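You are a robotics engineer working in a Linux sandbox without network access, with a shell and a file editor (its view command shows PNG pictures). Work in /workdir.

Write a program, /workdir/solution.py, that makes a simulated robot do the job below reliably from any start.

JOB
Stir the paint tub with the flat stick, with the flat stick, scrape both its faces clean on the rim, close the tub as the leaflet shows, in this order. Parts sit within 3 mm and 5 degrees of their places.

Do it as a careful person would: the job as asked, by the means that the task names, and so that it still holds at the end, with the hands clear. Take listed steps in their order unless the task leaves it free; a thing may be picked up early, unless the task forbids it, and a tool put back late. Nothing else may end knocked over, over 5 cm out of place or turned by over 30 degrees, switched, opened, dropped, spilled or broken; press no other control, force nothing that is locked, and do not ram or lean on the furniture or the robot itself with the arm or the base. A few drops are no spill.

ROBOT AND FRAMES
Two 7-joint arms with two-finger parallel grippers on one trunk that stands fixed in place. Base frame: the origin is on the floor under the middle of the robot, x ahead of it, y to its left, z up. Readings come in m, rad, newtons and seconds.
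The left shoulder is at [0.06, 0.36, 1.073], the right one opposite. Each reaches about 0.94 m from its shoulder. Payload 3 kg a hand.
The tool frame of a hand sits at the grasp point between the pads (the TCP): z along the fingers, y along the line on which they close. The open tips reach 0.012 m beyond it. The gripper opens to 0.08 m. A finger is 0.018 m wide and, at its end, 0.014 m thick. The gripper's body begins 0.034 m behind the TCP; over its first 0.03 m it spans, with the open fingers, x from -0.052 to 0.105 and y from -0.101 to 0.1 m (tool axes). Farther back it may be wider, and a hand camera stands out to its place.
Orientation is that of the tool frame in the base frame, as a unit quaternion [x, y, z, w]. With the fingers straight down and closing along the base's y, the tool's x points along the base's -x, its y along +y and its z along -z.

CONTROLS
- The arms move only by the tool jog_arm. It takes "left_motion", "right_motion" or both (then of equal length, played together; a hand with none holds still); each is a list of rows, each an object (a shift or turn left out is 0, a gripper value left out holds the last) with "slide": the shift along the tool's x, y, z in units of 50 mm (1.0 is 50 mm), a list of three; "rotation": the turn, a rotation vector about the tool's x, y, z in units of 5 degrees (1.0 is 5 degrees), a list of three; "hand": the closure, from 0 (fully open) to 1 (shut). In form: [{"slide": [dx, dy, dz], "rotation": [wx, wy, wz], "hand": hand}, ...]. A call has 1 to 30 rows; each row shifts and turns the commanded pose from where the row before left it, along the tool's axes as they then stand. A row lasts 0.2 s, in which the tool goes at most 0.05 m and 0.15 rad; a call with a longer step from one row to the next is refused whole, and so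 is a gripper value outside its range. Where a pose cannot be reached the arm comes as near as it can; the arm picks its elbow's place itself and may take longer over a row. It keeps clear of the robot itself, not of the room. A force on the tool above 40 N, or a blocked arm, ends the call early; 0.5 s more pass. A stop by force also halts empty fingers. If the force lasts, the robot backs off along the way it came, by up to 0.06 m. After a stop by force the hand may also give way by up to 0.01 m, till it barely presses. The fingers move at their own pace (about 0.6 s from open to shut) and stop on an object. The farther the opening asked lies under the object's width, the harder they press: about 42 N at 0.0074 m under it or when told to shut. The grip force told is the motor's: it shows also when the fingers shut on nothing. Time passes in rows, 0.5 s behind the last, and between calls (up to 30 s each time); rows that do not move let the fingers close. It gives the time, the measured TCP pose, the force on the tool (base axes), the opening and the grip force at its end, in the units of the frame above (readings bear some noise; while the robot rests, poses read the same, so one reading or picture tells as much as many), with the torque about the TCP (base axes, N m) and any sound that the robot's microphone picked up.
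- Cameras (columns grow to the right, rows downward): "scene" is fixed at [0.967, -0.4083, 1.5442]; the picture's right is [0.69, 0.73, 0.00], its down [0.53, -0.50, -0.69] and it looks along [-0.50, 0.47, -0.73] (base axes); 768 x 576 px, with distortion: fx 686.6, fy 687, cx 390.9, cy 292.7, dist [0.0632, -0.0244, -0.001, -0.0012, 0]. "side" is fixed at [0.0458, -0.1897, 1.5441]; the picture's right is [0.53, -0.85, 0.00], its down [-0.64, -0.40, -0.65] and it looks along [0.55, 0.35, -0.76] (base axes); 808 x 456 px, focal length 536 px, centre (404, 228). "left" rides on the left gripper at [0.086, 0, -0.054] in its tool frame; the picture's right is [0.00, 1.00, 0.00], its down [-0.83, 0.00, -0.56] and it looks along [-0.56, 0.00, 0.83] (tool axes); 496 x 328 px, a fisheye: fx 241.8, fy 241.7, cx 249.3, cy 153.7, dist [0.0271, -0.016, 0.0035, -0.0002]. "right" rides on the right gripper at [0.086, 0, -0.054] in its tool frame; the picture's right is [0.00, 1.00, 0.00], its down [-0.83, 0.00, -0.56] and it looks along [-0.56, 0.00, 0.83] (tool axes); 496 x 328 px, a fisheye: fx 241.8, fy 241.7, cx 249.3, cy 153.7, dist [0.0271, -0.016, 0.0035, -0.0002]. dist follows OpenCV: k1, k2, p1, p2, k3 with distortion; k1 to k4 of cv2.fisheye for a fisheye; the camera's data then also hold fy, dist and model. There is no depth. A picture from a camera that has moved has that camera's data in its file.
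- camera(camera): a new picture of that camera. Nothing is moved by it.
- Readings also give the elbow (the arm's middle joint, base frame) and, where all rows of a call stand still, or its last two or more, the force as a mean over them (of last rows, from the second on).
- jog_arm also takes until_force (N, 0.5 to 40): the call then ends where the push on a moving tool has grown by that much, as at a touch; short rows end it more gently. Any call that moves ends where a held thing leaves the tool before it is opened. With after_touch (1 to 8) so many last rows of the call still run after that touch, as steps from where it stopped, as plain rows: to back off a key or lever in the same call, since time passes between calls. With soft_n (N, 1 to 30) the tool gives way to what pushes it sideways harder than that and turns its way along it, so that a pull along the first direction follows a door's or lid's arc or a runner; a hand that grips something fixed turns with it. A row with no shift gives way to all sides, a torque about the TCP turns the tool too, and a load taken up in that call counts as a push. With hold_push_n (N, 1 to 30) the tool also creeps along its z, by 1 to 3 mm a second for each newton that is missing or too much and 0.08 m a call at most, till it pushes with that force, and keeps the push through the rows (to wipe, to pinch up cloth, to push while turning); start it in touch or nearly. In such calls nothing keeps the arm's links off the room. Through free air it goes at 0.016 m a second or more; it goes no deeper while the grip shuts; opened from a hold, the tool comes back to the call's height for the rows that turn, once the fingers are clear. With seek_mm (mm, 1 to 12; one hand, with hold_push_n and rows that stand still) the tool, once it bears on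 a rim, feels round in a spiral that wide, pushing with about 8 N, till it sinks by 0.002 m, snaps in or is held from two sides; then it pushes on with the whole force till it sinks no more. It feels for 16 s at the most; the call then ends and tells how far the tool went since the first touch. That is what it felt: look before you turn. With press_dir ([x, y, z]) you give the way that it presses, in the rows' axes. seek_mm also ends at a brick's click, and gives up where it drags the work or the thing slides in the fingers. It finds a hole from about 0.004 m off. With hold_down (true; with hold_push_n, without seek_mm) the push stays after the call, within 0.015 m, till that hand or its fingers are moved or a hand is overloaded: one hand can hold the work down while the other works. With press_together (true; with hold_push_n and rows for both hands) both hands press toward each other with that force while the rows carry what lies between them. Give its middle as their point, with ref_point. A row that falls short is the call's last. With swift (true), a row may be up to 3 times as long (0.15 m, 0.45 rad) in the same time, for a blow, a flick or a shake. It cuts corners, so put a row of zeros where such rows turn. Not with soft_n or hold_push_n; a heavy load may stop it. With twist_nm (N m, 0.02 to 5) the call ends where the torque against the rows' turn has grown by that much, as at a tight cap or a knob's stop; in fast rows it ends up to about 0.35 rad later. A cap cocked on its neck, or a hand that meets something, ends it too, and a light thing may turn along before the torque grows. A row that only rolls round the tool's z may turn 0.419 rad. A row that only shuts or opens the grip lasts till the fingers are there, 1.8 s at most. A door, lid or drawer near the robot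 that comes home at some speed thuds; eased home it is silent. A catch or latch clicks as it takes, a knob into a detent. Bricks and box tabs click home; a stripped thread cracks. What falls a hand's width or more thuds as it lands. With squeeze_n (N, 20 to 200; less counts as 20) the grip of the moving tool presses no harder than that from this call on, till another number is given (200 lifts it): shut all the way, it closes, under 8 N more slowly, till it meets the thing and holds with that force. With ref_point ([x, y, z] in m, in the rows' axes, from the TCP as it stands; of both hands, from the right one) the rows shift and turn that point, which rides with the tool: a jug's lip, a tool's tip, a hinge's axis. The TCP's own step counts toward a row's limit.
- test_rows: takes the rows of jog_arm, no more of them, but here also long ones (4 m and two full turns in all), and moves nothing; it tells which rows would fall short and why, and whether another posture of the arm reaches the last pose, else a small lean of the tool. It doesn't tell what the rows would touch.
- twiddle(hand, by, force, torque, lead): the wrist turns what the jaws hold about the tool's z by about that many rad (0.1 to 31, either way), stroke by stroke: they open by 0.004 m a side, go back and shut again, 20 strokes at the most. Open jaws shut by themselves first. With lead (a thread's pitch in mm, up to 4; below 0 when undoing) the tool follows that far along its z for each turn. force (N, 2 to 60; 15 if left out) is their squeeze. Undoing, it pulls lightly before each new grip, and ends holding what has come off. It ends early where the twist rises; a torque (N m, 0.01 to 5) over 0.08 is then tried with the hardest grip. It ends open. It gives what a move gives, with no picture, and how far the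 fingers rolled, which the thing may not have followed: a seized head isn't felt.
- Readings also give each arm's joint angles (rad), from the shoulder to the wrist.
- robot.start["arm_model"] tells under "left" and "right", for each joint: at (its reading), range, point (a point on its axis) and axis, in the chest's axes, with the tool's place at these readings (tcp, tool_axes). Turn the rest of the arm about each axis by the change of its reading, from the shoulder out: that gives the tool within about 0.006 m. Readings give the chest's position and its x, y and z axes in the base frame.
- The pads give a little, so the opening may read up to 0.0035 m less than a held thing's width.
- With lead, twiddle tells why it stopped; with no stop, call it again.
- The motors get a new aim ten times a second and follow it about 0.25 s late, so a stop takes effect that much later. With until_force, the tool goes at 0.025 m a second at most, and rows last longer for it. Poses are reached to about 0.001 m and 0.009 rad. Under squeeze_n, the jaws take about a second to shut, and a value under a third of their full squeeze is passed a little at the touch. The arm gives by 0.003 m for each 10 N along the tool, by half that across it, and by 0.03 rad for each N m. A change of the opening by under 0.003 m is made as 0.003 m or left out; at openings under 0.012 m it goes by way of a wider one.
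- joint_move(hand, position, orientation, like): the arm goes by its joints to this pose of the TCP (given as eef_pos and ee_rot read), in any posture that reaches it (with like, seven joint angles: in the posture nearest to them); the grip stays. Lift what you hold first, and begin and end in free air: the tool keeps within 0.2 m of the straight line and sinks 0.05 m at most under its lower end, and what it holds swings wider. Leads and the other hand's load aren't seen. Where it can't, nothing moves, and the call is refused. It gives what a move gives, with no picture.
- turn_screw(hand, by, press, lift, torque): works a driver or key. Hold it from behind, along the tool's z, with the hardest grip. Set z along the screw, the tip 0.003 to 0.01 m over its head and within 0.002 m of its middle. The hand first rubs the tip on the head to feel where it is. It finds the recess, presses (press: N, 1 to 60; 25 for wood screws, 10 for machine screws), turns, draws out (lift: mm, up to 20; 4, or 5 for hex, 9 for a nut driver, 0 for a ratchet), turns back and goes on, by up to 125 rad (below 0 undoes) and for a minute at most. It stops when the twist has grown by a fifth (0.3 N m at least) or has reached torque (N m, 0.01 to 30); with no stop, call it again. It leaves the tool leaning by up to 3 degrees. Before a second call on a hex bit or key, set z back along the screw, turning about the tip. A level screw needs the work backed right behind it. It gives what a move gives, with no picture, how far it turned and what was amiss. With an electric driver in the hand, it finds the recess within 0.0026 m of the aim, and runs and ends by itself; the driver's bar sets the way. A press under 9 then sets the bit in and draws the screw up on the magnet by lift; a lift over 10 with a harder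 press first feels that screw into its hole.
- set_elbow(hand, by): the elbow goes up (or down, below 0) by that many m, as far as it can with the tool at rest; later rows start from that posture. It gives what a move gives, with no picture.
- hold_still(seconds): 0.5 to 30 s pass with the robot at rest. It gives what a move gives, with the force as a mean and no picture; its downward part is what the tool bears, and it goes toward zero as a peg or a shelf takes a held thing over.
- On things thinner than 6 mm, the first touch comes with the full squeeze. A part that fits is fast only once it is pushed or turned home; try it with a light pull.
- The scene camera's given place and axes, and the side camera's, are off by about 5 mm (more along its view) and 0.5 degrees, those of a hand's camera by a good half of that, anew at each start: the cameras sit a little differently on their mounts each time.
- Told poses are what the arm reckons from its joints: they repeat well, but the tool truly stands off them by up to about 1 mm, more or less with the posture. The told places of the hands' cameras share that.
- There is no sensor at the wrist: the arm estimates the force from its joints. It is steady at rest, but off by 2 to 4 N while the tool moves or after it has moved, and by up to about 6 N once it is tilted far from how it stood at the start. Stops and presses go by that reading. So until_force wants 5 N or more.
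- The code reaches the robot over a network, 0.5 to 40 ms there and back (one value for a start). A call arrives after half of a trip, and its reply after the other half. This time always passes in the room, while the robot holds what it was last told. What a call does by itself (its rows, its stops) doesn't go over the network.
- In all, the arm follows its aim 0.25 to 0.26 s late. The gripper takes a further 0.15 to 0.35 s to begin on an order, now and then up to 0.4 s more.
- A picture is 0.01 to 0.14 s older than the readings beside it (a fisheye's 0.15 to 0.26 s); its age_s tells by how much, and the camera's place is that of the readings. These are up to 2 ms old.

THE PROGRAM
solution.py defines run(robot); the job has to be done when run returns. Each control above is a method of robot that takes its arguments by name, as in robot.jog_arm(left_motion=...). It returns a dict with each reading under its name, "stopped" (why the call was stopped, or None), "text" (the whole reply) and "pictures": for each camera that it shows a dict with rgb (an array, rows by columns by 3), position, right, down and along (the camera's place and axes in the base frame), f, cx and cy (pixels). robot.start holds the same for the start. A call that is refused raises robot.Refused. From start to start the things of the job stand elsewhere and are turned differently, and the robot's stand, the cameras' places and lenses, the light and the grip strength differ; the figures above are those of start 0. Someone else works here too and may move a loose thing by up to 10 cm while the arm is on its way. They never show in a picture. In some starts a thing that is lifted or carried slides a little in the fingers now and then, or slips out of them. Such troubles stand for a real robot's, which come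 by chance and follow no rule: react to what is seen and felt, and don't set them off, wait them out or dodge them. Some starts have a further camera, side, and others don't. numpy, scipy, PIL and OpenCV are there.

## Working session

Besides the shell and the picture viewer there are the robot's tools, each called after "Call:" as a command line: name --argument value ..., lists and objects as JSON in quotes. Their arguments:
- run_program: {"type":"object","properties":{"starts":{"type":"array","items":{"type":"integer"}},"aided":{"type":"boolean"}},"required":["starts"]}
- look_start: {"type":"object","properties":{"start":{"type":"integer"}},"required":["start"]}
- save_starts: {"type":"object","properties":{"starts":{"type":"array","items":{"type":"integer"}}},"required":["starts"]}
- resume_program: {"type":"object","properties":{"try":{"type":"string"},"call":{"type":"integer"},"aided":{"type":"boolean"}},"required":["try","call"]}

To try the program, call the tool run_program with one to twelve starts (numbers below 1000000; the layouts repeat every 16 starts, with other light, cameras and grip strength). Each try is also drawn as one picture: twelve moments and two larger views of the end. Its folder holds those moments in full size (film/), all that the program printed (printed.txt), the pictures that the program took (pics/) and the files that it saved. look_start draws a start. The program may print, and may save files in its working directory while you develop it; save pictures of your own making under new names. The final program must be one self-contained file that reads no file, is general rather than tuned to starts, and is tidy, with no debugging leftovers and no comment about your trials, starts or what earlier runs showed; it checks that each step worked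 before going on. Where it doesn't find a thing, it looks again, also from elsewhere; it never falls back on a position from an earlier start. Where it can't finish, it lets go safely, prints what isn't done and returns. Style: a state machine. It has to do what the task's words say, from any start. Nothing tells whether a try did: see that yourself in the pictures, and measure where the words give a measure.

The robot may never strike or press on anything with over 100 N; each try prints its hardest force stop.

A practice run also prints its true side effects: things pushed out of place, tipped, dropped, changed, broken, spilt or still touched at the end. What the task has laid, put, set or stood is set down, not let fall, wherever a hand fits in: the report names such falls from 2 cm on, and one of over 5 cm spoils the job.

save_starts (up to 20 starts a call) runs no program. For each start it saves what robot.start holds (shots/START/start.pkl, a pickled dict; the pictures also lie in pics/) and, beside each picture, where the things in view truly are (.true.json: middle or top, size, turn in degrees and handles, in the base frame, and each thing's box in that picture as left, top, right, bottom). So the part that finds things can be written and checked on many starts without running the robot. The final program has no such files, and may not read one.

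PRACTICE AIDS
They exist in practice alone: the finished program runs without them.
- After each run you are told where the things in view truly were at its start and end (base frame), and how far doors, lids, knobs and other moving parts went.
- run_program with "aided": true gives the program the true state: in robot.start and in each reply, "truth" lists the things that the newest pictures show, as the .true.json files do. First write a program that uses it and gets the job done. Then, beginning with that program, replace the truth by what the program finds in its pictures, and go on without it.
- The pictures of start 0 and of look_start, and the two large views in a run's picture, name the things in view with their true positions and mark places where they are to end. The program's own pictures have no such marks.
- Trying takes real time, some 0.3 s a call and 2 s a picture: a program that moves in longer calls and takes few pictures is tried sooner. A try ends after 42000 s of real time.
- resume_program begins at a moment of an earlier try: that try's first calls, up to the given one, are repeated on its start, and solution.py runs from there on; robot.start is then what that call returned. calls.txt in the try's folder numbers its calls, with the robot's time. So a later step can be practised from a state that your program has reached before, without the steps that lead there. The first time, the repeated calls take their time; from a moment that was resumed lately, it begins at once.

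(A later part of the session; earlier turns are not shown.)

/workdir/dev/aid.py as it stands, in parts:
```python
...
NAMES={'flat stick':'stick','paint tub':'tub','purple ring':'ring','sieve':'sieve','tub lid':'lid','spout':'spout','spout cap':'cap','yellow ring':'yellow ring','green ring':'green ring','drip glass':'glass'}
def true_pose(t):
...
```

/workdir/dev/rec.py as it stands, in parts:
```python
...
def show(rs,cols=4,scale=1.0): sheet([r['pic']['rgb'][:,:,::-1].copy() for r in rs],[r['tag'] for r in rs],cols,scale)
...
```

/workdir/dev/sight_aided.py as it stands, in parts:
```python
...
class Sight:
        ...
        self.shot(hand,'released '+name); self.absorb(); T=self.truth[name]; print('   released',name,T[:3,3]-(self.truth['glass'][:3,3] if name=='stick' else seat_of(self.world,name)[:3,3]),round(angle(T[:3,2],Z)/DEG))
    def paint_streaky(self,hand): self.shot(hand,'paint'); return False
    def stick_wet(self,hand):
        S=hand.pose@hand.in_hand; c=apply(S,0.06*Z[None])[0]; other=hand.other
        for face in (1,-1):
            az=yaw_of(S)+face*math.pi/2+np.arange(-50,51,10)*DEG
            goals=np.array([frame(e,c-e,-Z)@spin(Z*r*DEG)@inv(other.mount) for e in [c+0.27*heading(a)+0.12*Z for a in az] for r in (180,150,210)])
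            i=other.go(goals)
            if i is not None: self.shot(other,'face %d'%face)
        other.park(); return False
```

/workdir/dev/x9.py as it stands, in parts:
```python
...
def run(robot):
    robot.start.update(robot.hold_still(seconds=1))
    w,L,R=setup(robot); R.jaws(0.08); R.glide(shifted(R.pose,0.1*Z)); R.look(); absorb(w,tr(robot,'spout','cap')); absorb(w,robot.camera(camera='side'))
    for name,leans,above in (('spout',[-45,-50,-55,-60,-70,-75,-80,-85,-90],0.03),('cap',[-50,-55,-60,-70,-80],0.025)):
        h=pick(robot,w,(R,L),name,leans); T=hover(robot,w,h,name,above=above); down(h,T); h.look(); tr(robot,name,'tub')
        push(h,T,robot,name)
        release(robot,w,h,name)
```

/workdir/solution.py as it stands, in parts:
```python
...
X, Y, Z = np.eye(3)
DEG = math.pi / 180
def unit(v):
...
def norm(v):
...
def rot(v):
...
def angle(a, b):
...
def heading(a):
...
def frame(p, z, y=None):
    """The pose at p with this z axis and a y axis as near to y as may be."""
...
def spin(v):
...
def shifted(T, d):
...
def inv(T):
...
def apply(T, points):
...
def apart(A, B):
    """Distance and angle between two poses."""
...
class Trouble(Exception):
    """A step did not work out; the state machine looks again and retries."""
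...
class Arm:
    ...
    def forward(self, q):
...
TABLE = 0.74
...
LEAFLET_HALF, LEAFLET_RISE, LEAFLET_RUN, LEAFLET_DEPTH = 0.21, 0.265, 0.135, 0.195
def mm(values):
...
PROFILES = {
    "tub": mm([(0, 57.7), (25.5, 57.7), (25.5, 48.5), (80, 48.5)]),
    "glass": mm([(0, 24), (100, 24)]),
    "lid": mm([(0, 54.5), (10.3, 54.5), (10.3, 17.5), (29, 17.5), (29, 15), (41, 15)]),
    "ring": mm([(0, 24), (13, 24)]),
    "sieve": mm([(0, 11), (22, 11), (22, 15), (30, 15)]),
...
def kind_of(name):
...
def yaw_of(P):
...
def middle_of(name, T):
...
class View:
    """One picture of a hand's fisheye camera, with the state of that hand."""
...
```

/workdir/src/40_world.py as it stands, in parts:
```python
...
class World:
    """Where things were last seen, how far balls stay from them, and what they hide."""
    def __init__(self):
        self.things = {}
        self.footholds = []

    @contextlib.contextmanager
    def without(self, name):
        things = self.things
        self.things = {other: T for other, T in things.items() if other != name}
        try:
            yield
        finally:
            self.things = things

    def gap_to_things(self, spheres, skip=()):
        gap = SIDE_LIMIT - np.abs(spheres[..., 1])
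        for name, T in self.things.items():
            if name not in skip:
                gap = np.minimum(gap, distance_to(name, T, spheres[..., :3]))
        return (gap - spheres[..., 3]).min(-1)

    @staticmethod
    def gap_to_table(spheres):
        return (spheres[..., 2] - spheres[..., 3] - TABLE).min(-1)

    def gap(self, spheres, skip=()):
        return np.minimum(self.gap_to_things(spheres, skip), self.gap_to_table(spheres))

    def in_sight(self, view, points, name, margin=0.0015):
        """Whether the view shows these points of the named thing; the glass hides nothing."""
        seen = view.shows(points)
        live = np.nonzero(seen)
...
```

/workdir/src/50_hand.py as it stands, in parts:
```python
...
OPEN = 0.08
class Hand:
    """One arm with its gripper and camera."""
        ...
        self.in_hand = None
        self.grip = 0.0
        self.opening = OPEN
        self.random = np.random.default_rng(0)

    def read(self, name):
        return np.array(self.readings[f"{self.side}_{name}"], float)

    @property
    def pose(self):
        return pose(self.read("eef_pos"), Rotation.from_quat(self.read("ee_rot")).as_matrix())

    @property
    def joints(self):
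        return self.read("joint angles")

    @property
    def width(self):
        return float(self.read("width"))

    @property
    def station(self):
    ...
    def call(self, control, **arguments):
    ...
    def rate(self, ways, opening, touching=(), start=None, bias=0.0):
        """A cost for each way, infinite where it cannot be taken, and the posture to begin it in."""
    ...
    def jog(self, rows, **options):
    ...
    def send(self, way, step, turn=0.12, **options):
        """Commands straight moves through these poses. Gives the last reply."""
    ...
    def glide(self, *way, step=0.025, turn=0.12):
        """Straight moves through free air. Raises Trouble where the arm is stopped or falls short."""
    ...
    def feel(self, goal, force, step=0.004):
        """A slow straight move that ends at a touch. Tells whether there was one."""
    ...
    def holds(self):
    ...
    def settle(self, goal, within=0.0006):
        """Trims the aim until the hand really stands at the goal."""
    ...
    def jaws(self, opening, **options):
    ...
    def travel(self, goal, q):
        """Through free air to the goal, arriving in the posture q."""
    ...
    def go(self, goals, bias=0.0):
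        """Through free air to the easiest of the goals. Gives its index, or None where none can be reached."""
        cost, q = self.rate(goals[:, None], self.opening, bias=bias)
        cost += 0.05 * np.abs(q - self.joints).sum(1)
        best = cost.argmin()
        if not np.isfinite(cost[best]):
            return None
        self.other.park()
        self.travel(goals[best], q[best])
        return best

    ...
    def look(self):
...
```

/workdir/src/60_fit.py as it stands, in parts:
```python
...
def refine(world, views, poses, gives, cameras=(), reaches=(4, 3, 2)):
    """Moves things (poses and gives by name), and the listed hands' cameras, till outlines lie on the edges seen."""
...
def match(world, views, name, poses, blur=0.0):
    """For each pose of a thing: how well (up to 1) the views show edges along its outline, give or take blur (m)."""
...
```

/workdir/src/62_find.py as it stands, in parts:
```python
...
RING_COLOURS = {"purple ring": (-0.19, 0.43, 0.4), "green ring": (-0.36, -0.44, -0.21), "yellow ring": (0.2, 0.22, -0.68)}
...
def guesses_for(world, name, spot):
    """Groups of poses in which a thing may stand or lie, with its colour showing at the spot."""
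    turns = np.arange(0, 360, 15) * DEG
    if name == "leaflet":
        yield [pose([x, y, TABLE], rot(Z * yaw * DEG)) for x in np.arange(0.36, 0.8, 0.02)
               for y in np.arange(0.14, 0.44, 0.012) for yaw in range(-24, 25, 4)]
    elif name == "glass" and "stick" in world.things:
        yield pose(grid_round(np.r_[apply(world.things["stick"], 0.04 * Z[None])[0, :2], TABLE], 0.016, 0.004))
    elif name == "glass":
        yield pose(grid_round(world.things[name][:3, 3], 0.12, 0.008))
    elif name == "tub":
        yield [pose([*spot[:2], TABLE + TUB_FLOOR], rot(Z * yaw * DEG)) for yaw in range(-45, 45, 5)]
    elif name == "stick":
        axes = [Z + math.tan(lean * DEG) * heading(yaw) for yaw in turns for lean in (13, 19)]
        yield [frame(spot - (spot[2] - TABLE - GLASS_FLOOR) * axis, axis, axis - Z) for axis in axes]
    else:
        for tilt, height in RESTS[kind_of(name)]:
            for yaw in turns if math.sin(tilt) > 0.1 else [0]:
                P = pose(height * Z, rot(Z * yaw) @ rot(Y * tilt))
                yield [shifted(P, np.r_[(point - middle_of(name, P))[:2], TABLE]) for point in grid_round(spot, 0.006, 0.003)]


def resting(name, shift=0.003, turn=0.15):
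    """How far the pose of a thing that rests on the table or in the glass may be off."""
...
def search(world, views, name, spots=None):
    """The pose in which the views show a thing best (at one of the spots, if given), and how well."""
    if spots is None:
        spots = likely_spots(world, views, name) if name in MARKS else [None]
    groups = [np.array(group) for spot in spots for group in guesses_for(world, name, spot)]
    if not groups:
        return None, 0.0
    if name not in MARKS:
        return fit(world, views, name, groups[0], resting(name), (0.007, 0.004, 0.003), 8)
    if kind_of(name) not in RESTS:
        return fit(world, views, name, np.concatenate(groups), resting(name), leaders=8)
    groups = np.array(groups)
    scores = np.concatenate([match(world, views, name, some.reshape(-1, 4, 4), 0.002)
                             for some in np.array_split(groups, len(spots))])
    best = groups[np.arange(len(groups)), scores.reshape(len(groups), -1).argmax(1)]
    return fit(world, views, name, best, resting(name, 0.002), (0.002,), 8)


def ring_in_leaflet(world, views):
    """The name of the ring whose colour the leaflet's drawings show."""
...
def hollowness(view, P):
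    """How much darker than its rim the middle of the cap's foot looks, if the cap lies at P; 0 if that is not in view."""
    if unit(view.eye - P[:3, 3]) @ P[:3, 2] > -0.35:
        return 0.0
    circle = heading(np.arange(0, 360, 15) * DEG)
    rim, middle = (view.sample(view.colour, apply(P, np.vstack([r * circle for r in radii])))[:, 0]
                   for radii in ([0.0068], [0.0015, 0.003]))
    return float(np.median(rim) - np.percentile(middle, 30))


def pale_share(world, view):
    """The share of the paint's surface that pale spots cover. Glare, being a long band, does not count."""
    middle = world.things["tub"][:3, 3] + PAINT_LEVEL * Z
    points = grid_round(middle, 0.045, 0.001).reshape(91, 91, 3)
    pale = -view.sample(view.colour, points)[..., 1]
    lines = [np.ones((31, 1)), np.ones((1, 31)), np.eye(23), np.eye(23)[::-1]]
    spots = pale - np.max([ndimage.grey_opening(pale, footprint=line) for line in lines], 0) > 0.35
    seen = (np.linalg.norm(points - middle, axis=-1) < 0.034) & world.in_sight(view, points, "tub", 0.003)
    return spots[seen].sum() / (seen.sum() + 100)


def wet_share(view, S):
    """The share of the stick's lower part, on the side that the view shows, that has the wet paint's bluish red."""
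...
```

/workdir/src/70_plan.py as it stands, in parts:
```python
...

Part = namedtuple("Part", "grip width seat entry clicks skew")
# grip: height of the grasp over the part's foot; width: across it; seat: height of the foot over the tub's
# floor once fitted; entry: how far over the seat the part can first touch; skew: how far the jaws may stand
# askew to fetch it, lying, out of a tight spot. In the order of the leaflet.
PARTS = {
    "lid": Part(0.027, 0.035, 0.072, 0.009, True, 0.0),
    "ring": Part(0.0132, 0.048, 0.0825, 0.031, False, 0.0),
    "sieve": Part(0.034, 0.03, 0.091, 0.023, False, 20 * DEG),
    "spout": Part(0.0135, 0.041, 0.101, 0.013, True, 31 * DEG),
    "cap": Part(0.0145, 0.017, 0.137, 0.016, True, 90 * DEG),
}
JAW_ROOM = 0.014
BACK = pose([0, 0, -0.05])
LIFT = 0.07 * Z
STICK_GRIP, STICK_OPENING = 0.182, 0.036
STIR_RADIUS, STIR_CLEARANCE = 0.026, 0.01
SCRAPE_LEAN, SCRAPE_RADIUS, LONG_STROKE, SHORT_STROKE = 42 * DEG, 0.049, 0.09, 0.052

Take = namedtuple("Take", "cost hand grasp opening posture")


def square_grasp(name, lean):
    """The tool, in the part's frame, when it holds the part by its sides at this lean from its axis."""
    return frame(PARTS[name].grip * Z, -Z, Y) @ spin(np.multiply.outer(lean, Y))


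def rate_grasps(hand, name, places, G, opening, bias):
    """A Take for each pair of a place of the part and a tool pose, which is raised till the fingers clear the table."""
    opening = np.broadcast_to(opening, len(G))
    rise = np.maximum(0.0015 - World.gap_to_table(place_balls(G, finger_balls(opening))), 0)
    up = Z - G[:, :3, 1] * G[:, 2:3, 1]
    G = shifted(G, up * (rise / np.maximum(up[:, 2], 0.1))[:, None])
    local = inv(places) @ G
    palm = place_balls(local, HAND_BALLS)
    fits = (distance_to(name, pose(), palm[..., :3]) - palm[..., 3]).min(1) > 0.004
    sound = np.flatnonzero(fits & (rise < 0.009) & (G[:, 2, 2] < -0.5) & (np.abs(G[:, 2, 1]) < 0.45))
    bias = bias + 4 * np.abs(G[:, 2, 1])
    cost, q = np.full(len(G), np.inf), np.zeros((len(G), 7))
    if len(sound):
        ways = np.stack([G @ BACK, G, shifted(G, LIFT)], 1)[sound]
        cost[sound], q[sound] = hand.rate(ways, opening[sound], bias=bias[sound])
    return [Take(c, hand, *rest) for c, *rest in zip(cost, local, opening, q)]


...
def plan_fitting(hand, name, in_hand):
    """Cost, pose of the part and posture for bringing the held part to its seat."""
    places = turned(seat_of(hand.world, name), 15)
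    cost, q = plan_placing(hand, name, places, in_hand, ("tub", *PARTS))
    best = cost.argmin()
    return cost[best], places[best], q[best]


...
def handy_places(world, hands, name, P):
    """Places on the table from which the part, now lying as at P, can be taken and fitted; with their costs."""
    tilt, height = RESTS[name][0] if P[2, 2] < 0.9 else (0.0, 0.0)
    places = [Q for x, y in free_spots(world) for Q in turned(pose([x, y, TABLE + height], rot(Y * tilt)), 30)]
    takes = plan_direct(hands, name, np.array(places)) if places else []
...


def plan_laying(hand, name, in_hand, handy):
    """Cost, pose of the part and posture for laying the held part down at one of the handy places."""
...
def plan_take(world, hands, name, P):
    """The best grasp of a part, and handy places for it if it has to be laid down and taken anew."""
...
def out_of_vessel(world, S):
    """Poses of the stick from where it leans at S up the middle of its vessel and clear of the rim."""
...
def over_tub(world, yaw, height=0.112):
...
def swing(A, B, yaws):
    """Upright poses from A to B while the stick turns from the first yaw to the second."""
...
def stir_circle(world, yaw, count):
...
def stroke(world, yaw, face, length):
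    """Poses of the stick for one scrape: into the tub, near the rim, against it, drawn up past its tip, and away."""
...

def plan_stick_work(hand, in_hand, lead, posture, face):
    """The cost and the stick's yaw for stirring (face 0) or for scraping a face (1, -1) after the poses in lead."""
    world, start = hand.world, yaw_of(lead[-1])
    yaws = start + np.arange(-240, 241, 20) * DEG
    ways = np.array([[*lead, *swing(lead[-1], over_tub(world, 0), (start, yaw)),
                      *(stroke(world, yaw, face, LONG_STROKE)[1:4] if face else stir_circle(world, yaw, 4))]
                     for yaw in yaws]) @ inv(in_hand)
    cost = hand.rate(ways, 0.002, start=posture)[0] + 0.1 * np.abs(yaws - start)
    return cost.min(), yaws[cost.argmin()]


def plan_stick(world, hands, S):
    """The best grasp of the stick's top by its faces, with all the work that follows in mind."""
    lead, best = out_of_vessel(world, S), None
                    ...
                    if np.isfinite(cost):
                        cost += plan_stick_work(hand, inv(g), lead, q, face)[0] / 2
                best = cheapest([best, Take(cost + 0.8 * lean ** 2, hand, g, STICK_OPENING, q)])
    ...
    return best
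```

```bash
cd /workdir && df -h . | tail -1 && du -sh runs && cat > src/65_sight.py <<'E'


# ---------------------------------------------------------------- looking

AROUND = np.arange(0, 360, 15) * DEG
FOUND = 0.35  # The least match of a thing that is really there.
MOVABLE = ("leaflet", "stick", "glass", "lid", *RING_COLOURS, "spout", "cap", "sieve")

# Where the cameras stand to see the whole table, and where they aim: (x, x) for both hands and (y, y) for each.
STATION_X = ((0.38, 0.43), (0.56, 0.58), (0.74, 0.77))
STATION_Y = {"left": (0.13, 0.1), "right": (-0.12, -0.02)}
STATION_HEIGHT = 1.18
ELSEWHERE = ((-0.07, -0.08), (0.06, 0.08))


def floating(axes, pivot, shifts, turns):
    return Give(axes, pivot * Z, np.r_[mm(shifts), np.multiply(turns, DEG)])


class Sight:
    """Takes pictures with the hands' cameras and keeps the world up to date."""

    def __init__(self, world, hands):
        self.world, self.hands = world, hands

    # -- taking pictures

    @staticmethod
    def observe(hand, target, eyes, bias=0.0, rolls=(150, 180, 210)):
        """A list with a picture of the target from the easiest of the eyes; empty if none can be reached."""
        cameras = np.array([[frame(eye, target - eye, -Z + 0.01 * X) @ spin(Z * roll * DEG) for roll in rolls]
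                            for eye in eyes])
        bias = np.broadcast_to(bias(cameras) if callable(bias) else np.reshape(bias, (-1, 1)), cameras.shape[:2])
        return [hand.look()] if hand.go(cameras.reshape(-1, 4, 4) @ inv(hand.mount), bias.ravel()) else []

    def overview(self, hand, shift=(0, 0)):
        y, aim_y = np.add(STATION_Y[hand.side], shift[1])
        return [view for x, aim_x in np.add(STATION_X, shift[0])
                for view in self.observe(hand, np.array([aim_x, aim_y, TABLE]), [np.array([x, y, STATION_HEIGHT])],
                                         lambda cameras: cameras[..., 1, 0] ** 2, range(0, 360, 30))]

    def circle(self, hand, target, out, up, count, bias=0.0):
        """Pictures of the target from several sides."""
        views = []
        for _ in range(count):
            sides = [np.arccos(np.clip(heading(AROUND) @ unit((view.eye - target) * (X + Y)), -1, 1)) for view in views]
            crowding = sum(4 * np.exp(-(side / 1.2) ** 2) for side in sides)
            views += self.observe(hand, target, target + out * heading(AROUND) + up * Z, bias + crowding)
        return views

    def close_views(self, target, out, up, bias=0.0):
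        """Two pictures of the target by the nearer hand or, failing that, the other."""
        for hand in sorted(self.hands, key=lambda hand: norm(hand.arm.shoulder - target + 0.03 * Y)):
            views = self.circle(hand, target, out, up, 2, bias)
            if len(views) == 2:
                return views
        raise Trouble("no camera can come near enough")

    # -- things on the table

    def settle_on(self, views, name, T, give, reaches=(5, 3, 2)):
        """The pose near T that suits the views, and how well."""
        T = refine(self.world, views, {name: T}, {name: give}, reaches=reaches)[name]
        return T, match(self.world, views, name, T[None])[0]

    def locate(self, names, views):
        """Searches the views for things, and looks again from elsewhere for those that they do not show."""
        for shift in (*ELSEWHERE, None):
            lost = []
            for name in names:
                T, score = search(self.world, views, name)
                if score >= FOUND:
                    self.world.things[name] = T
                else:
                    lost.append(name)
            names = lost
            if not lost or shift is None:
                return lost
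            views += [view for hand in self.hands for view in self.overview(hand, shift)]

    def adjust(self, views, names, shift, reaches):
        """Fits these things and the way the cameras sit on their mounts together."""
        poses = {name: self.world.things[name] for name in names}
        self.world.things.update(refine(self.world, views, poses, {name: resting(name, shift) for name in names},
                                        self.hands, reaches))

    def survey(self):
        """Finds everything for the first time. Gives the name of the ring that the leaflet asks for."""
        views = [view for hand in self.hands for view in self.overview(hand)]
        if self.locate(["tub"], views):
            raise Trouble("the tub is nowhere to be seen")
        self.adjust(views, ["tub"], 0.01, (7, 5, 3))
        if self.locate(["leaflet", "stick", "glass"], views):
            raise Trouble("the leaflet, the stick or its glass is nowhere to be seen")
        self.world.level = TABLE
        for hand in self.hands[::-1]:
            views += self.circle(hand, self.world.things["tub"][:3, 3] + 0.03 * Z, 0.16, 0.23, 3)
        self.adjust(views, ["tub"], 0.01, (8, 6, 4, 3, 2))
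        self.locate(MOVABLE, views)
        self.adjust(views, list(self.world.things), 0.003, (3, 2, 2))
        self.world.footholds = [T[:2, 3] for T in self.world.things.values()]
        return ring_in_leaflet(self.world, views)

    def review(self):
        """Checks that the loose things are still where they were, and finds those that are not."""
        world, views = self.world, []
        doubtful = [name for name in MOVABLE if name not in world.stack]
        for hand in sorted(self.hands, key=lambda hand: hand.parked):
            views += self.overview(hand)
            doubtful = [name for name in doubtful if name not in world.things
                        or match(world, views, name, world.things[name][None], 0.002)[0] < FOUND]
            if not doubtful:
                return
        last_seen = {name: world.things.pop(name) for name in doubtful if name in world.things and name != "glass"}
        for name in self.locate(doubtful, views):
            if name in last_seen:
                world.things[name] = last_seen[name]

    def inspect_stick(self):
        """Takes a close look at the stick where it stands."""
        S = self.world.things["stick"]
        views = self.close_views(apply(S, 0.12 * Z[None])[0], 0.17, 0.15, 12 * (np.abs(heading(AROUND) @ S[:3, 1]) - 0.7) ** 2)
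        S, score = fit(self.world, views, "stick", [S], resting("stick"))
        if score < FOUND:
            raise Trouble("the stick is not where it was")
        self.world.things["stick"] = S

    def inspect_part(self, name):
        """Takes a close look at a part where it lies."""
        world = self.world
        if name not in world.things:
            raise Trouble(f"the {name} is nowhere to be seen")
        P = world.things[name]
        views = self.close_views(middle_of(name, P), 0.1, 0.12, 4 * (name == "cap") * (heading(AROUND) @ P[:3, 1]) ** 2)
        P, score = search(world, views, name, [middle_of(name, P)])
        if score < FOUND:
            del world.things[name]
            raise Trouble(f"the {name} is not where it was")
        world.things[name] = open_end_first(views, P) if name == "cap" else P

    def find_again(self, hand, name):
        """Looks once more, from the hand that is about to take a thing."""
        P, score = self.settle_on([hand.look()], name, self.world.things[name], resting(name, 0.001, 0.04))
        if score < 0.7 * FOUND:
            raise Trouble(f"the {name} is not where it was")
        self.world.things[name] = P

    # -- the stick at work

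    def watch_stick(self, hand, faces=(1, -1)):
        """A list with a picture of one of these faces of the held stick, taken by the other hand if it can."""
        S = hand.pose @ hand.in_hand
        target = apply(S, 0.07 * Z[None])[0]
        facing = np.max([face * heading(AROUND) @ S[:3, 1] for face in faces], 0)
        eyes = target + 0.27 * heading(AROUND[facing > 0.4]) + 0.11 * Z
        with self.world.supposing("stick", S):
            views = self.observe(hand.other, target, eyes, 3 * (1 - facing[facing > 0.4]))
            hand.other.park()
        if views:
            tool = hand.pose[:3, :3]
            guesses = [shifted(S @ pose(0.18 * Z, rot(Y * turn * DEG)) @ pose(-0.18 * Z), -slide * S[:3, 2])
                       for turn in range(-12, 13, 2) for slide in np.arange(-0.009, 0.031, 0.003)]
            S, score = fit(self.world, views, "stick", guesses, floating(tool, 0.18, (1.5, 0, 1.5), (0, 1, 0)))
            if score >= FOUND:
                hand.in_hand = inv(hand.pose) @ S
                return views
        return []

    def find_glass(self, hand):
        """Finds the empty glass, with the stick in the hand."""
        G, views = self.world.things["glass"], [hand.look()]
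        with self.world.supposing("stick", hand.pose @ hand.in_hand):
            views += self.circle(hand.other, middle_of("glass", G), 0.22, 0.24, 2)
            hand.other.park()
        G, score = fit(self.world, views, "glass", [G], resting("glass"))
        if score < FOUND:
            G, score = search(self.world, views, "glass")
        if score < 0.7 * FOUND:
            raise Trouble("the glass is nowhere to be seen")
        self.world.things["glass"] = G

    def paint_streaky(self, hand):
        with self.world.supposing("stick", hand.pose @ hand.in_hand):
            return pale_share(self.world, hand.look()) > 0.02

    # -- the parts at work

    def check_part(self, hand):
        """Finds how the part sits in the hand. Gives the picture."""
        if not hand.holds():
            raise Trouble(f"the {hand.load} has left the {hand.side} hand")
        name, view, tool = hand.load, hand.look(), hand.pose
        P, pivot = tool @ hand.in_hand, inv(hand.in_hand)[2, 3]
        still, score = self.settle_on([view], name, P, floating(tool[:3, :3], pivot, (0.7, 0.7, 0.7), (0.5, 1, 0.5)))
        guesses = [tool @ pose(mm([x, 0, z]), rot(Y * turn * DEG)) @ hand.in_hand
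                   for x in range(-9, 10, 3) for z in range(-6, 13, 3) for turn in range(-24, 25, 6)]
        slid, better = fit(self.world, [view], name, guesses, floating(tool[:3, :3], pivot, (1.5, 0.7, 1.5), (2, 3, 2)),
                           (0.0015, 0.0008))
        hand.in_hand = inv(tool) @ (slid if better > max(score + 0.1, FOUND) else still)
        return view

    def find_seat(self, hand):
        """Where the axis of the seat is, seen in one picture with the part that is to go there."""
        view, support = self.check_part(hand), self.world.support_of(hand.load)
        with self.world.supposing(hand.load, hand.pose @ hand.in_hand):
            T, _ = self.settle_on([view], support, self.world.things[support], floating(np.eye(3), 0, (1, 1, 0.5), (0, 0, 0)))
        return T[:2, 3]

    def sits(self, hand, name, seat):
        """Whether a part that has been let go sits at its seat. A doubt is settled from two more sides."""
        views = [hand.look()]
        for _ in range(2):
            P, score = self.settle_on(views, name, seat, floating(np.eye(3), 0, (1.5, 1.5, 1.5), (2, 2, 0)), (7, 5, 3, 2))
            if score >= FOUND and norm(P[:3, 3] - seat[:3, 3]) < 0.003 and angle(P[:3, 2], Z) < 5 * DEG:
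                self.world.things[name] = pose([*P[:2, 3], seat[2, 3]])
                return True
            if len(views) == 1:
                views += self.close_views(middle_of(name, seat), 0.12, 0.12)
        return False
E
python - <<'E'
def sub(p,a,b,c=1):
    s=open(p).read(); assert s.count(a)>=1,(p,a); open(p,'w').write(s.replace(a,b) if c==0 else s.replace(a,b,c))
p='/workdir/src/40_world.py'
sub(p,'''        self.things = {}
        self.footholds = []

    @contextlib.contextmanager
    def without(self, name):
        things = self.things
        self.things = {other: T for other, T in things.items() if other != name}
        try:
            yield
        finally:
            self.things = things
''','''        self.things = {}
        self.stack = ["tub"]
        self.footholds = []
        self.level = TABLE + LEAFLET_RISE  # Nothing goes lower until the tall things have been found.

    @contextlib.contextmanager
    def supposing(self, name, T):
        """For a while the thing is at T or, with None, nowhere."""
        before = self.things.pop(name, None)
        if T is not None:
            self.things[name] = T
        try:
            yield
        finally:
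            self.things.pop(name, None)
            if before is not None:
                self.things[name] = before
''')
sub(p,'''    @staticmethod
    def gap_to_table(spheres):
        return (spheres[..., 2] - spheres[..., 3] - TABLE).min(-1)''','''    def gap_to_table(self, spheres):
        return (spheres[..., 2] - spheres[..., 3] - self.level).min(-1)''')
p='/workdir/src/50_hand.py'
sub(p,'''Gives its index, or None where none can be reached."""''','''Tells whether any could be reached."""''')
sub(p,'''            return None
        self.other.park()
        self.travel(goals[best], q[best])
        return best

    def park(self):
        goal = self.arm.forward(self.rest)[0]
        if not self.load and apart(self.pose, goal)[0] > 0.02:
            self.travel(goal, self.rest)
''','''            return False
        self.other.park()
        self.travel(goals[best], q[best])
        return True

    def park(self):
        if not self.load and not self.parked:
            self.travel(self.arm.forward(self.rest)[0], self.rest)
''')
sub(p,'''    @property
    def station(self):''','''    @property
    def parked(self):
        return apart(self.pose, self.arm.forward(self.rest)[0])[0] < 0.02

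    @property
    def station(self):''')
p='/workdir/src/65_sight.py'
sub(p,'''    def find_seat(self, hand):
        """Where the axis of the seat is, seen in one picture with the part that is to go there."""
        view, support = self.check_part(hand), self.world.support_of(hand.load)
''','''    def find_seat(self, hand, support):
        """Where the axis of the support is, seen in one picture with the part that is to go onto it."""
        view = self.check_part(hand)
''')
p='/workdir/src/62_find.py'
sub(p,'''    """How much darker than its rim the middle of the cap's foot looks, if the cap lies at P; 0 if that is not in view."""
    if unit(view.eye - P[:3, 3]) @ P[:3, 2] > -0.35:
        return 0.0
''','''    """How much darker than its rim the middle of the cap's foot looks, if the cap lies at P."""
''')
sub(p,'''def pale_share(''','''def open_end_first(views, P):
    """Of the two poses of the cap that look like P in outline, the one whose foot is the hollow end."""
    ends = [P, P @ pose(PROFILES["cap"][-1, 0] * Z, rot(Y * math.pi))]
    votes = [sum(hollowness(view, end) - 0.3 for view in views if unit(view.eye - end[:3, 3]) @ end[:3, 2] < -0.35)
             for end in ends]
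    return ends[np.argmax(votes)]


def pale_share(''')
p='/workdir/src/70_plan.py'
sub(p,'''Part = namedtuple("Part", "grip width seat entry clicks skew")
# grip: height of the grasp over the part's foot; width: across it; seat: height of the foot over the tub's
# floor once fitted;''','''Part = namedtuple("Part", "grip width support seat entry clicks skew")
# grip: height of the grasp over the part's foot; width: across it; support: what it goes onto; seat: height of the foot over the tub's
# floor once fitted;''')
sub(p,'''0.035, 0.072''','''0.035, "tub", 0.072'''); sub(p,'''0.048, 0.0825''','''0.048, "lid", 0.0825'''); sub(p,'''0.03, 0.091''','''0.03, "lid", 0.091''')
sub(p,'''0.041, 0.101''','''0.041, "lid", 0.101'''); sub(p,'''0.017, 0.137''','''0.017, "spout", 0.137''')
sub(p,'PARTS[name]','part_of(name)',0); sub(p,'RESTS[name]','RESTS[kind_of(name)]',0)
sub(p,'STICK_OPENING = 0.182','STICK_OPENING = 0.172')
sub(p,'''def square_grasp(''','''def part_of(name):
    return PARTS[kind_of(name)]


def square_grasp(''')
sub(p,'World.gap_to_table','hand.world.gap_to_table'); sub(p,'("tub", *PARTS)','hand.world.stack')
sub(p,'''    return pose(world.things["tub"][:3, 3] + part_of(name).seat * Z)''','''    part = part_of(name)
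    return pose([*world.things[part.support][:2, 3], world.things["tub"][2, 3] + part.seat])''')
sub(p,'''def plan_stick_work(hand, in_hand, lead, posture, face):
    """The cost and the stick's yaw for stirring (face 0) or for scraping a face (1, -1) after the poses in lead."""
    world, start = hand.world, yaw_of(lead[-1])
    yaws = start + np.arange(-240, 241, 20) * DEG
    ways = np.array([[*lead, *swing(lead[-1], over_tub(world, 0), (start, yaw)),
                      *(stroke(world, yaw, face, LONG_STROKE)[1:4] if face else stir_circle(world, yaw, 4))]
                     for yaw in yaws]) @ inv(in_hand)
    cost = hand.rate(ways, 0.002, start=posture)[0] + 0.1 * np.abs(yaws - start)
    return cost.min(), yaws[cost.argmin()]
''','''def stick_work(world, face):
    """The chief poses, for each yaw of the stick, of stirring (face 0) or of scraping a face (1, -1)."""
    return lambda yaw: [over_tub(world, yaw),
                        *(stroke(world, yaw, face, LONG_STROKE)[1:4] if face else stir_circle(world, yaw, 4))]


def plan_swing(hand, in_hand, lead, posture, work, turns=SWINGS):
    """The cost of the easiest of these turns of the stick between the poses in lead and the work, and its yaw then."""
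    start = yaw_of(lead[-1])
    ways = np.array([[*lead, *swing(lead[-1], work(yaw)[0], (start, yaw)), *work(yaw)[1:]] for yaw in start + turns])
    cost = hand.rate(ways @ inv(in_hand), 0.002, start=posture)[0] + 0.1 * np.abs(turns)
    return cost.min(), start + turns[cost.argmin()]
''')
sub(p,'plan_stick_work(hand, inv(g), lead, q, face)','plan_swing(hand, inv(g), lead, q, stick_work(world, face))')
sub(p,'''
Take = namedtuple''','''SWINGS = np.arange(-240, 241, 20) * DEG

Take = namedtuple''')
E
cat > src/80_job.py <<'E'


# ---------------------------------------------------------------- the job

STIR, SCRAPE, PUT_BACK = "stir the paint", "scrape the stick", "put the stick back"
STIR_TURNS = 14
TRIES_A_STEP = 8


class Job:
    """The state machine. Each state is a method that gives the next state, or None at the end."""

    def __init__(self, robot):
        self.world = World()
        readings = dict(robot.start)
        self.hands = [Hand(robot, side, self.world, readings) for side in ("left", "right")]
        self.hands[0].other, self.hands[1].other = self.hands[::-1]
        self.sight = Sight(self.world, self.hands)
        self.todo = [STIR, SCRAPE, PUT_BACK, *PARTS]
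        self.surveyed = False
        self.hand = self.hands[0]
        self.handy = None
        self.stick_in_glass = None
        self.tries = 0

    def run(self):
        state = self.survey
        while state:
            try:
                state = state()
            except Trouble as trouble:
                print(f"Trying again: {trouble}.")
                self.tries += 1
                state = self.recover if self.tries < TRIES_A_STEP else self.give_up

    def done(self):
        self.todo.pop(0)
        self.tries = 0
        return self.decide

    # -- states: choosing

    def survey(self):
        for hand in self.hands:
            hand.park()
        self.todo[self.todo.index("ring")] = self.sight.survey()
        self.surveyed = True
        return self.take_stick

    def decide(self):
        if not self.surveyed:
            return self.survey
        if not self.todo:
            return self.finish
        if not self.hand.load:
            return self.review
        if self.hand.load == "stick":
            return {STIR: self.stir, SCRAPE: self.scrape, PUT_BACK: self.put_stick_back}[self.todo[0]]
        return self.lay_part if self.handy else self.fit_part

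    def review(self):
        self.sight.review()
        if self.todo[0] == PUT_BACK and self.stick_is_in_glass():
            self.done()
        return self.take_stick if self.todo[0] in (STIR, SCRAPE, PUT_BACK) else self.take_part

    # -- states: the stick

    def take_stick(self):
        self.sight.inspect_stick()
        S = self.world.things["stick"]
        with self.world.supposing("stick", None):
            take = plan_stick(self.world, self.hands, S)
        self.grasp("stick", take, 0.002)
        S = self.held()
        self.stick_in_glass = self.stick_in_glass or (S, self.world.things["glass"][:3, 3])
        self.carry(*out_of_vessel(self.world, S)[1:], step=0.012)
        return self.decide

    def stir(self):
        self.show_stick()
        if self.grip_height() > min(STICK_GRIP + 0.011 + 0.004 * self.tries, STICK_LAST_GRIP):
            return self.grip_anew
        yaw = self.swing_stick(stick_work(self.world, 0))
        middle, circle = over_tub(self.world, yaw, STIR_CLEARANCE), stir_circle(self.world, yaw, 14)
        if self.hand.feel(middle @ inv(self.hand.in_hand), 8, 0.005):
            raise Trouble("the stick met something on its way into the paint")
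        self.carry(*circle * STIR_TURNS, middle, step=0.03)
        self.carry(over_tub(self.world, yaw), step=0.012)
        if self.sight.paint_streaky(self.hand):
            raise Trouble("the paint is not even yet")
        return self.done()

    def scrape(self):
        for face, length in ((1, LONG_STROKE), (-1, LONG_STROKE), (1, SHORT_STROKE), (-1, SHORT_STROKE)):
            self.show_stick()
            if self.grip_height() > STICK_LAST_GRIP:
                return self.grip_anew
            yaw = self.swing_stick(stick_work(self.world, face))
            inside, near, against, past, away = stroke(self.world, yaw, face, length)
            self.carry(inside, step=0.012)
            if self.hand.feel(near @ inv(self.hand.in_hand), 10, 0.005):
                raise Trouble("the stick met something on its way into the tub")
            self.carry(against, past, away, step=0.006)
            self.carry(over_tub(self.world, yaw))
        for face in (1, -1):
            if wet_share(self.show_stick((face,)), self.held()) > 0.2:
                raise Trouble("the stick is not clean yet")
        return self.done()

    def grip_anew(self):
        self.stand_stick_in_glass()
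        self.tries += 1
        return self.decide

    def put_stick_back(self):
        self.stand_stick_in_glass()
        return self.review

    # -- states: the parts

    def take_part(self):
        name = self.todo[0]
        self.sight.inspect_part(name)
        P = self.world.things[name]
        with self.world.supposing(name, None):
            take, self.handy = plan_take(self.world, self.hands, name, P)
        self.grasp(name, take, part_of(name).width)
        self.hand.glide(shifted(self.hand.pose, LIFT), step=0.015)
        return self.decide

    def lay_part(self):
        hand, name = self.hand, self.hand.load
        self.sight.check_part(hand)
        cost, place, posture = plan_laying(hand, name, hand.in_hand, self.handy)
        if not np.isfinite(cost):
            raise Trouble(f"no place to lay the {name} down")
        hand.travel(shifted(place @ inv(hand.in_hand), LIFT), posture)
        self.carry(shifted(place, 0.025 * Z), step=0.015)
        hand.feel(shifted(place @ inv(hand.in_hand), -0.002 * Z), 5, 0.002)
        self.release(hand.grip + JAW_ROOM)
        self.handy = None
        self.tries += 1
        return self.decide if self.tries < TRIES_A_STEP else self.give_up

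    def fit_part(self):
        hand, name = self.hand, self.hand.load
        part = part_of(name)
        self.sight.check_part(hand)
        cost, seat, posture = plan_fitting(hand, name, hand.in_hand)
        if not np.isfinite(cost):
            self.handy = handy_places(self.world, self.hands, name, self.held())
            return self.lay_part
        hand.travel(shifted(seat @ inv(hand.in_hand), LIFT), posture)
        for _ in range(4):
            seat[:2, 3] = self.sight.find_seat(hand, part.support)
            hover = shifted(seat, (part.entry + 0.006) * Z)
            error = apart(self.held(), hover)[0]
            self.carry(hover, step=0.012)
            hand.settle(hover @ inv(hand.in_hand))
            if error < 0.001:
                break
        self.lower(seat @ inv(hand.in_hand))
        if part.clicks and not self.press():
            raise Trouble(f"the {name} did not click")
        self.release(hand.grip + JAW_ROOM)
        if not self.sight.sits(hand, name, seat):
            raise Trouble(f"the {name} does not sit in its place")
        self.world.stack.append(name)
        return self.done()

    # -- states: trouble and the end

    def recover(self):
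        hand = self.hand
        if hand.load and not hand.holds():
            hand.load = self.handy = None
        for each in self.hands:
            each.aim = each.pose
        if hand.load:
            clear = TABLE + (0.118 if hand.load == "stick" else 0.16)
            hand.glide(shifted(hand.pose, max(clear - self.held()[2, 3], 0) * Z), step=0.012)
            hand.other.park()
        elif not hand.parked:
            hand.jaws(min(max(hand.opening, hand.width + JAW_ROOM), OPEN))
            hand.glide(hand.pose @ BACK)
            hand.call("hold_still", seconds=3)
        return self.decide

    def finish(self):
        for hand in self.hands:
            hand.park()
        print("The paint is stirred, the stick is scraped and the tub is closed.")

    def give_up(self):
        print("Not done:", ", ".join(f"fit the {step}" if kind_of(step) in PARTS else step for step in self.todo))

    # -- shared moves

    def held(self):
        return self.hand.pose @ self.hand.in_hand

    def carry(self, *places, step=0.025):
        """Moves the held thing through these poses."""
        self.hand.glide(*(np.array(places) @ inv(self.hand.in_hand)), step=step)

    def grasp(self, name, take, width):
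        hand = self.hand = take.hand
        hand.other.park()
        hand.jaws(take.opening)
        hand.travel(self.world.things[name] @ take.grasp @ BACK, take.posture)
        for standoff in (pose([0, 0, -0.025]), pose()):
            self.sight.find_again(hand, name)
            G = self.world.things[name] @ take.grasp
            if hand.feel(G @ standoff, 8, 0.005):
                raise Trouble(f"the {hand.side} hand met something on its way to the {name}")
        hand.settle(G)
        hand.jaws(0)
        if not 0.4 * width < hand.width < width + 0.012:
            hand.jaws(take.opening)
            raise Trouble(f"the {hand.side} hand did not get the {name}")
        del self.world.things[name]
        hand.load, hand.grip, hand.opening, hand.in_hand = name, hand.width, hand.width, inv(take.grasp)

    def release(self, opening):
        hand = self.hand
        self.world.things[hand.load] = self.held()
        hand.load = None
        hand.jaws(opening)
        hand.glide(hand.aim @ BACK, step=0.012)

    def grip_height(self):
        return inv(self.hand.in_hand)[2, 3]

    def stick_is_in_glass(self):
        S, G = self.world.things["stick"], self.world.things["glass"]
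        return norm((S - G)[:2, 3]) < 0.025 and S[2, 2] > 0.9

    def swing_stick(self, work, turns=SWINGS):
        """Brings the stick, upright, to where the work begins, by the easiest of the turns. Gives its yaw."""
        now = self.held()
        cost, yaw = plan_swing(self.hand, self.hand.in_hand, [now], self.hand.joints, work, turns)
        if not np.isfinite(cost):
            raise Trouble("the stick cannot be worked from this grasp")
        self.carry(*swing(now, work(yaw)[0], (yaw_of(now), yaw)))
        return yaw

    def show_stick(self, faces=(1, -1)):
        """Turns the stick over the tub till the other hand sees one of these faces. Gives the picture."""
        shown = [0.0]
        views = self.sight.watch_stick(self.hand, faces)
        for _ in range(3):
            if views:
                return views[0]
            now = self.held()
            toward = unit((self.hand.other.arm.shoulder - now[:3, 3]) * (X + Y))
            facing = np.max([face * heading(yaw_of(now) + SWINGS + math.pi / 2) @ toward for face in faces], 0)
            self.swing_stick(lambda yaw: [over_tub(self.world, yaw, 0.14)], SWINGS[(facing > 0.5) & (np.abs(SWINGS) > 0.5)])
            views = self.sight.watch_stick(self.hand, faces)
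        raise Trouble("the other hand gets no view of the stick")

    def stand_stick_in_glass(self):
        hand, (S, glass) = self.hand, self.stick_in_glass
        self.sight.find_glass(hand)
        way = out_of_vessel(self.world, shifted(S, self.world.things["glass"][:3, 3] - glass))[::-1]
        self.swing_stick(lambda yaw: way, yaw_of(S) - yaw_of(self.held()) + np.array([-2, 0, 2]) * math.pi)
        self.sight.watch_stick(hand)
        self.sight.find_again(hand, "glass")
        if hand.feel(way[1] @ inv(hand.in_hand), 7, 0.005):
            raise Trouble("the stick met something on its way into the glass")
        hand.feel(way[2] @ inv(hand.in_hand), 7, 0.005)
        self.release(STICK_OPENING)

    def lower(self, goal):
        """Lets the held part down onto its seat, feeling for the way in where it comes to rest too high."""
        hand = self.hand
        deep = shifted(hand.aim, (goal[2, 3] - hand.pose[2, 3] - 0.003) * Z)
        hand.feel(deep, 8, 0.003)
        if hand.pose[2, 3] - goal[2, 3] > 0.003:
            down = hand.aim[:3, :3].T @ -Z
            hand.jog([{}] * 5, hold_push_n=8, seek_mm=4, press_dir=down.tolist())
            hand.aim = hand.pose
            hand.feel(shifted(hand.pose, (goal[2, 3] - hand.pose[2, 3] - 0.003) * Z), 8, 0.003)
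        if hand.pose[2, 3] - goal[2, 3] > 0.003:
            raise Trouble(f"the {hand.load} does not go down to its seat")

    def press(self):
        """Pushes the held part straight down, harder and harder, till it clicks. Tells whether it did."""
        hand = self.hand
        unloaded = hand.read("force")[2]
        for _ in range(9):
            clicked = "heard" in hand.send([shifted(hand.aim, -0.003 * Z)], 0.0015)["text"]
            if clicked or hand.read("force")[2] - unloaded > 30:
                break
        hand.send([shifted(hand.pose, -0.001 * Z)], 0.004)
        return clicked


def run(robot):
    Job(robot).run()
E
sed -i 's/^STICK_GRIP, STICK_OPENING = 0.172, 0.036/STICK_GRIP, STICK_LAST_GRIP, STICK_OPENING = 0.172, 0.196, 0.036/' src/70_plan.py; grep -n "STICK_GRIP," src/70_plan.py
cat > dev/log.py <<'E'

import pickle as _pickle, traceback as _tb, time as _t, sys as _sys
REC=[]; _LOG=[]; _TRUTH={}; _JOB=[]; _print=print; _T0=_t.time()
def log(*a): _LOG.append(' '.join(map(str,a)))
def print(*a): _print(*a); log('PRINT',*a)
def _note(rep):
    for t in rep.get('truth',()):
        if t['name']=='leaflet':
            if t['centre'][0]<0.9: _TRUTH['leaflet']=true_pose(t)
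        elif t['name'] in NAMES: _TRUTH[{'ring':'purple ring'}.get(NAMES[t['name']],NAMES[t['name']])]=true_pose(t)
def _err(n,P):
    if n not in _TRUTH or P is None: return ''
    T=_TRUTH[n]; a=angle(P[:3,2],T[:3,2])/DEG
    return 'err %s %.1fdeg'%(np.round((middle_of(n,P)-middle_of(n,T))*1000,1),a)
def _wrap(name):
    f=getattr(Job,name)
    def g(self,*a,**k):
        _JOB[:]=[self]; log('>',name,self.todo[:1],'t',self.hand.readings['time_s'],'real %.0f'%(_t.time()-_T0)); return f(self,*a,**k)
    setattr(Job,name,g)
for _n in ('survey','review','take_stick','stir','scrape','grip_anew','put_stick_back','take_part','lay_part','fit_part','recover','finish','give_up'): _wrap(_n)
_grasp=Job.grasp
def _g(self,name,take,width):
    G=self.world.things[name]@take.grasp
    log('   take',take.hand.side,'cost %.2f'%take.cost,'lean',round(math.atan2(take.grasp[2,0],-take.grasp[2,2])/DEG),'skew',round(math.asin(min(1,abs(take.grasp[2,1])))/DEG),'roll',round(math.asin(G[2,1])/DEG),'staged' if self.handy else '')
    _grasp(self,name,take,width); log('   width',self.hand.width,'grip',self.hand.read('grasp_force'))
Job.grasp=_g
_call=Hand.call
def _c(self,control,**a):
    r=_call(self,control,**a)
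    extra=[x for x in r['text'].split('\n') if x and not x.startswith(('left_','right_','time_s','chest','left joints','right joints'))]
    if r['stopped'] or extra: log('      %s t %.1f'%(self.side[0],r['time_s']),self.pose[:3,3],'F',self.read('force'),'w',self.width,str(r['stopped'])[:50] if r['stopped'] else '',[e[:160] for e in extra if not (r['stopped'] and r['stopped'] in e)] or '')
    return r
Hand.call=_c
def _look(self):
    rep=self.robot.camera(camera=self.side); _note(rep); pic=dict(rep['pictures'][self.side]); v=View(pic,self)
    f=_sys._getframe(1); chain=[]
    while f and len(chain)<12: chain.append(f.f_code.co_name); f=f.f_back
    tag=next((c for c in chain if c in('overview','inspect_stick','inspect_part','find_again','watch_stick','find_glass','paint_streaky','sits','survey')),None) or ('find_seat' if 'find_seat' in chain else chain[0])
    pic['png']=cv2.imencode('.png',pic.pop('rgb')[:,:,::-1])[1].tobytes(); J=_JOB[0]; v.index=len(REC)
    REC.append(dict(tag=tag+' '+str(J.todo[0] if J.todo else ''),side=self.side,pic=pic,tool=self.pose,width=self.width,load=J.hand.load,in_hand=J.hand.in_hand,holder=J.hand.pose,truth=dict(_TRUTH),things=dict(self.world.things),errors={h.side:h.camera_error for h in J.hands},time=self.readings['time_s']))
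    return v
Hand.look=_look
def _ix(views): return '#%d-%d'%(views[0].index,views[-1].index) if len(views)>1 else '#%d'%views[0].index if views else '#'
_fit=fit
def fit(world,views,name,*a,**k):
    P,s=_fit(world,views,name,*a,**k); log('      fit',_ix(views),name,'%.2f'%s,np.round(P[:3,3],4),_err(name,P)); return P,s
_so=Sight.settle_on
def _s(self,views,name,T,*a,**k):
    P,s=_so(self,views,name,T,*a,**k); log('      settle',_ix(views),name,'%.2f'%s,'moved',np.round((middle_of(name,P)-middle_of(name,T))*1000,1),'%.1fdeg'%(angle(P[:3,2],T[:3,2])/DEG),_err(name,P)); return P,s
Sight.settle_on=_s
def _spy(name):
    f=globals()[name]
    def g(*a,**k):
        r=f(*a,**k); log('      '+name,'%.3f'%r); return r
    globals()[name]=g
for _n in ('pale_share','wet_share','hollowness'): _spy(_n)
_ws=Sight.watch_stick
def _w(self,hand,*a):
    r=_ws(self,hand,*a); G=inv(hand.in_hand); log('      stick grip',np.round(G[:3,3]*1000,1),'lean %.1f'%(math.atan2(G[2,0],-G[2,2])/DEG),'' if r else 'NO VIEW'); return r
Sight.watch_stick=_w
_run=run
def run(robot):
    try: _run(robot)
    except Exception: print(_tb.format_exc())
    finally:
        _pickle.dump(REC,open('rec.pkl','wb')); open('log.txt','w').write('\n'.join(_LOG)+'\n')
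E
cat > dev/mk.sh <<'E'
#!/bin/bash
cd /workdir; (cat src/*.py; sed -n '1,/^def absorb/p' dev/aid.py | head -n -1; cat dev/log.py "$@") > solution.py; python -c "import ast;ast.parse(open('/workdir/solution.py').read())"
E
chmod +x dev/mk.sh; dev/mk.sh; grep -n "^# ----" solution.py
```

```text
/dev/vda        252G  2.1G   80G   3% /
578M	runs
17:STICK_GRIP, STICK_LAST_GRIP, STICK_OPENING = 0.172, 0.196, 0.036
13:# ---------------------------------------------------------------- geometry
102:# ---------------------------------------------------------------- arm model
216:# ---------------------------------------------------------------- the shapes of things
412:# ---------------------------------------------------------------- the hands' cameras
473:# ---------------------------------------------------------------- the room
525:# ---------------------------------------------------------------- moving a hand
757:# ---------------------------------------------------------------- matching outlines to pictures
866:# ---------------------------------------------------------------- searching the table
1018:# ---------------------------------------------------------------- looking
1235:# ---------------------------------------------------------------- choosing grasps and ways
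1469:# ---------------------------------------------------------------- the job
```

Call:
run_program --starts '[48]' --aided true

```text
start 48: the program ran to its end; ended at 605 s after 343 calls; force stops 0; side effects: none; picture: runs/019_start48/film.png
truly, at the start (base frame, m): flat stick middle [0.682, 0.089, 0.849], turned -80.0 degrees; paint tub middle [0.56, 0.018, 0.786], turned 0.0 degrees; purple ring middle [0.409, 0.037, 0.746], turned 7.0 degrees; sieve middle [0.513, 0.142, 0.755], turned -89.0 degrees; tub lid middle [0.416, -0.095, 0.76], turned 171.0 degrees; spout middle [0.774, -0.024, 0.76], turned -125.0 degrees; spout cap middle [0.708, -0.084, 0.748], turned 80.0 degrees; leaflet middle [0.516, 0.347, 0.873], turned -9.0 degrees; drip glass middle [0.685, 0.072, 0.79], turned 10.0 degrees
truly, at the end (base frame, m): flat stick middle [0.682, 0.089, 0.847], turned -83.0 degrees; paint tub middle [0.559, 0.017, 0.786], turned 2.0 degrees; purple ring middle [0.559, 0.017, 0.836], turned 0.0 degrees; sieve middle [0.513, 0.142, 0.755], turned -89.0 degrees; tub lid middle [0.559, 0.017, 0.839], turned -180.0 degrees; spout middle [0.774, -0.024, 0.76], turned -125.0 degrees; spout cap middle [0.708, -0.084, 0.748], turned 80.0 degrees; drip glass middle [0.685, 0.072, 0.79], turned 10.0 degrees; yellow ring middle [0.375, 0.133, 0.746], turned 0.0 degrees; green ring middle [0.335, 0.053, 0.746], turned 0.0 degrees; leaflet middle [0.516, 0.347, 0.873], turned -9.0 degrees
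Trying again: no clear way for the right arm.
Trying again: the lid is not where it was.
Trying again: the purple ring does not go down to its seat.
Trying again: the right hand fell short by 0.017 m.
Trying again: the right hand fell short by 0.050 m.
Trying again: the right hand fell short by 0.049 m.
Trying again: the right hand fell short by 0.046 m.
Trying again: the right hand fell short by 0.049 m.
Trying again: the right hand fell short by 0.048 m.
Trying again: the right hand fell short by 0.048 m.
Not done: fit the purple ring, fit the sieve, fit the spout, fit the cap
```

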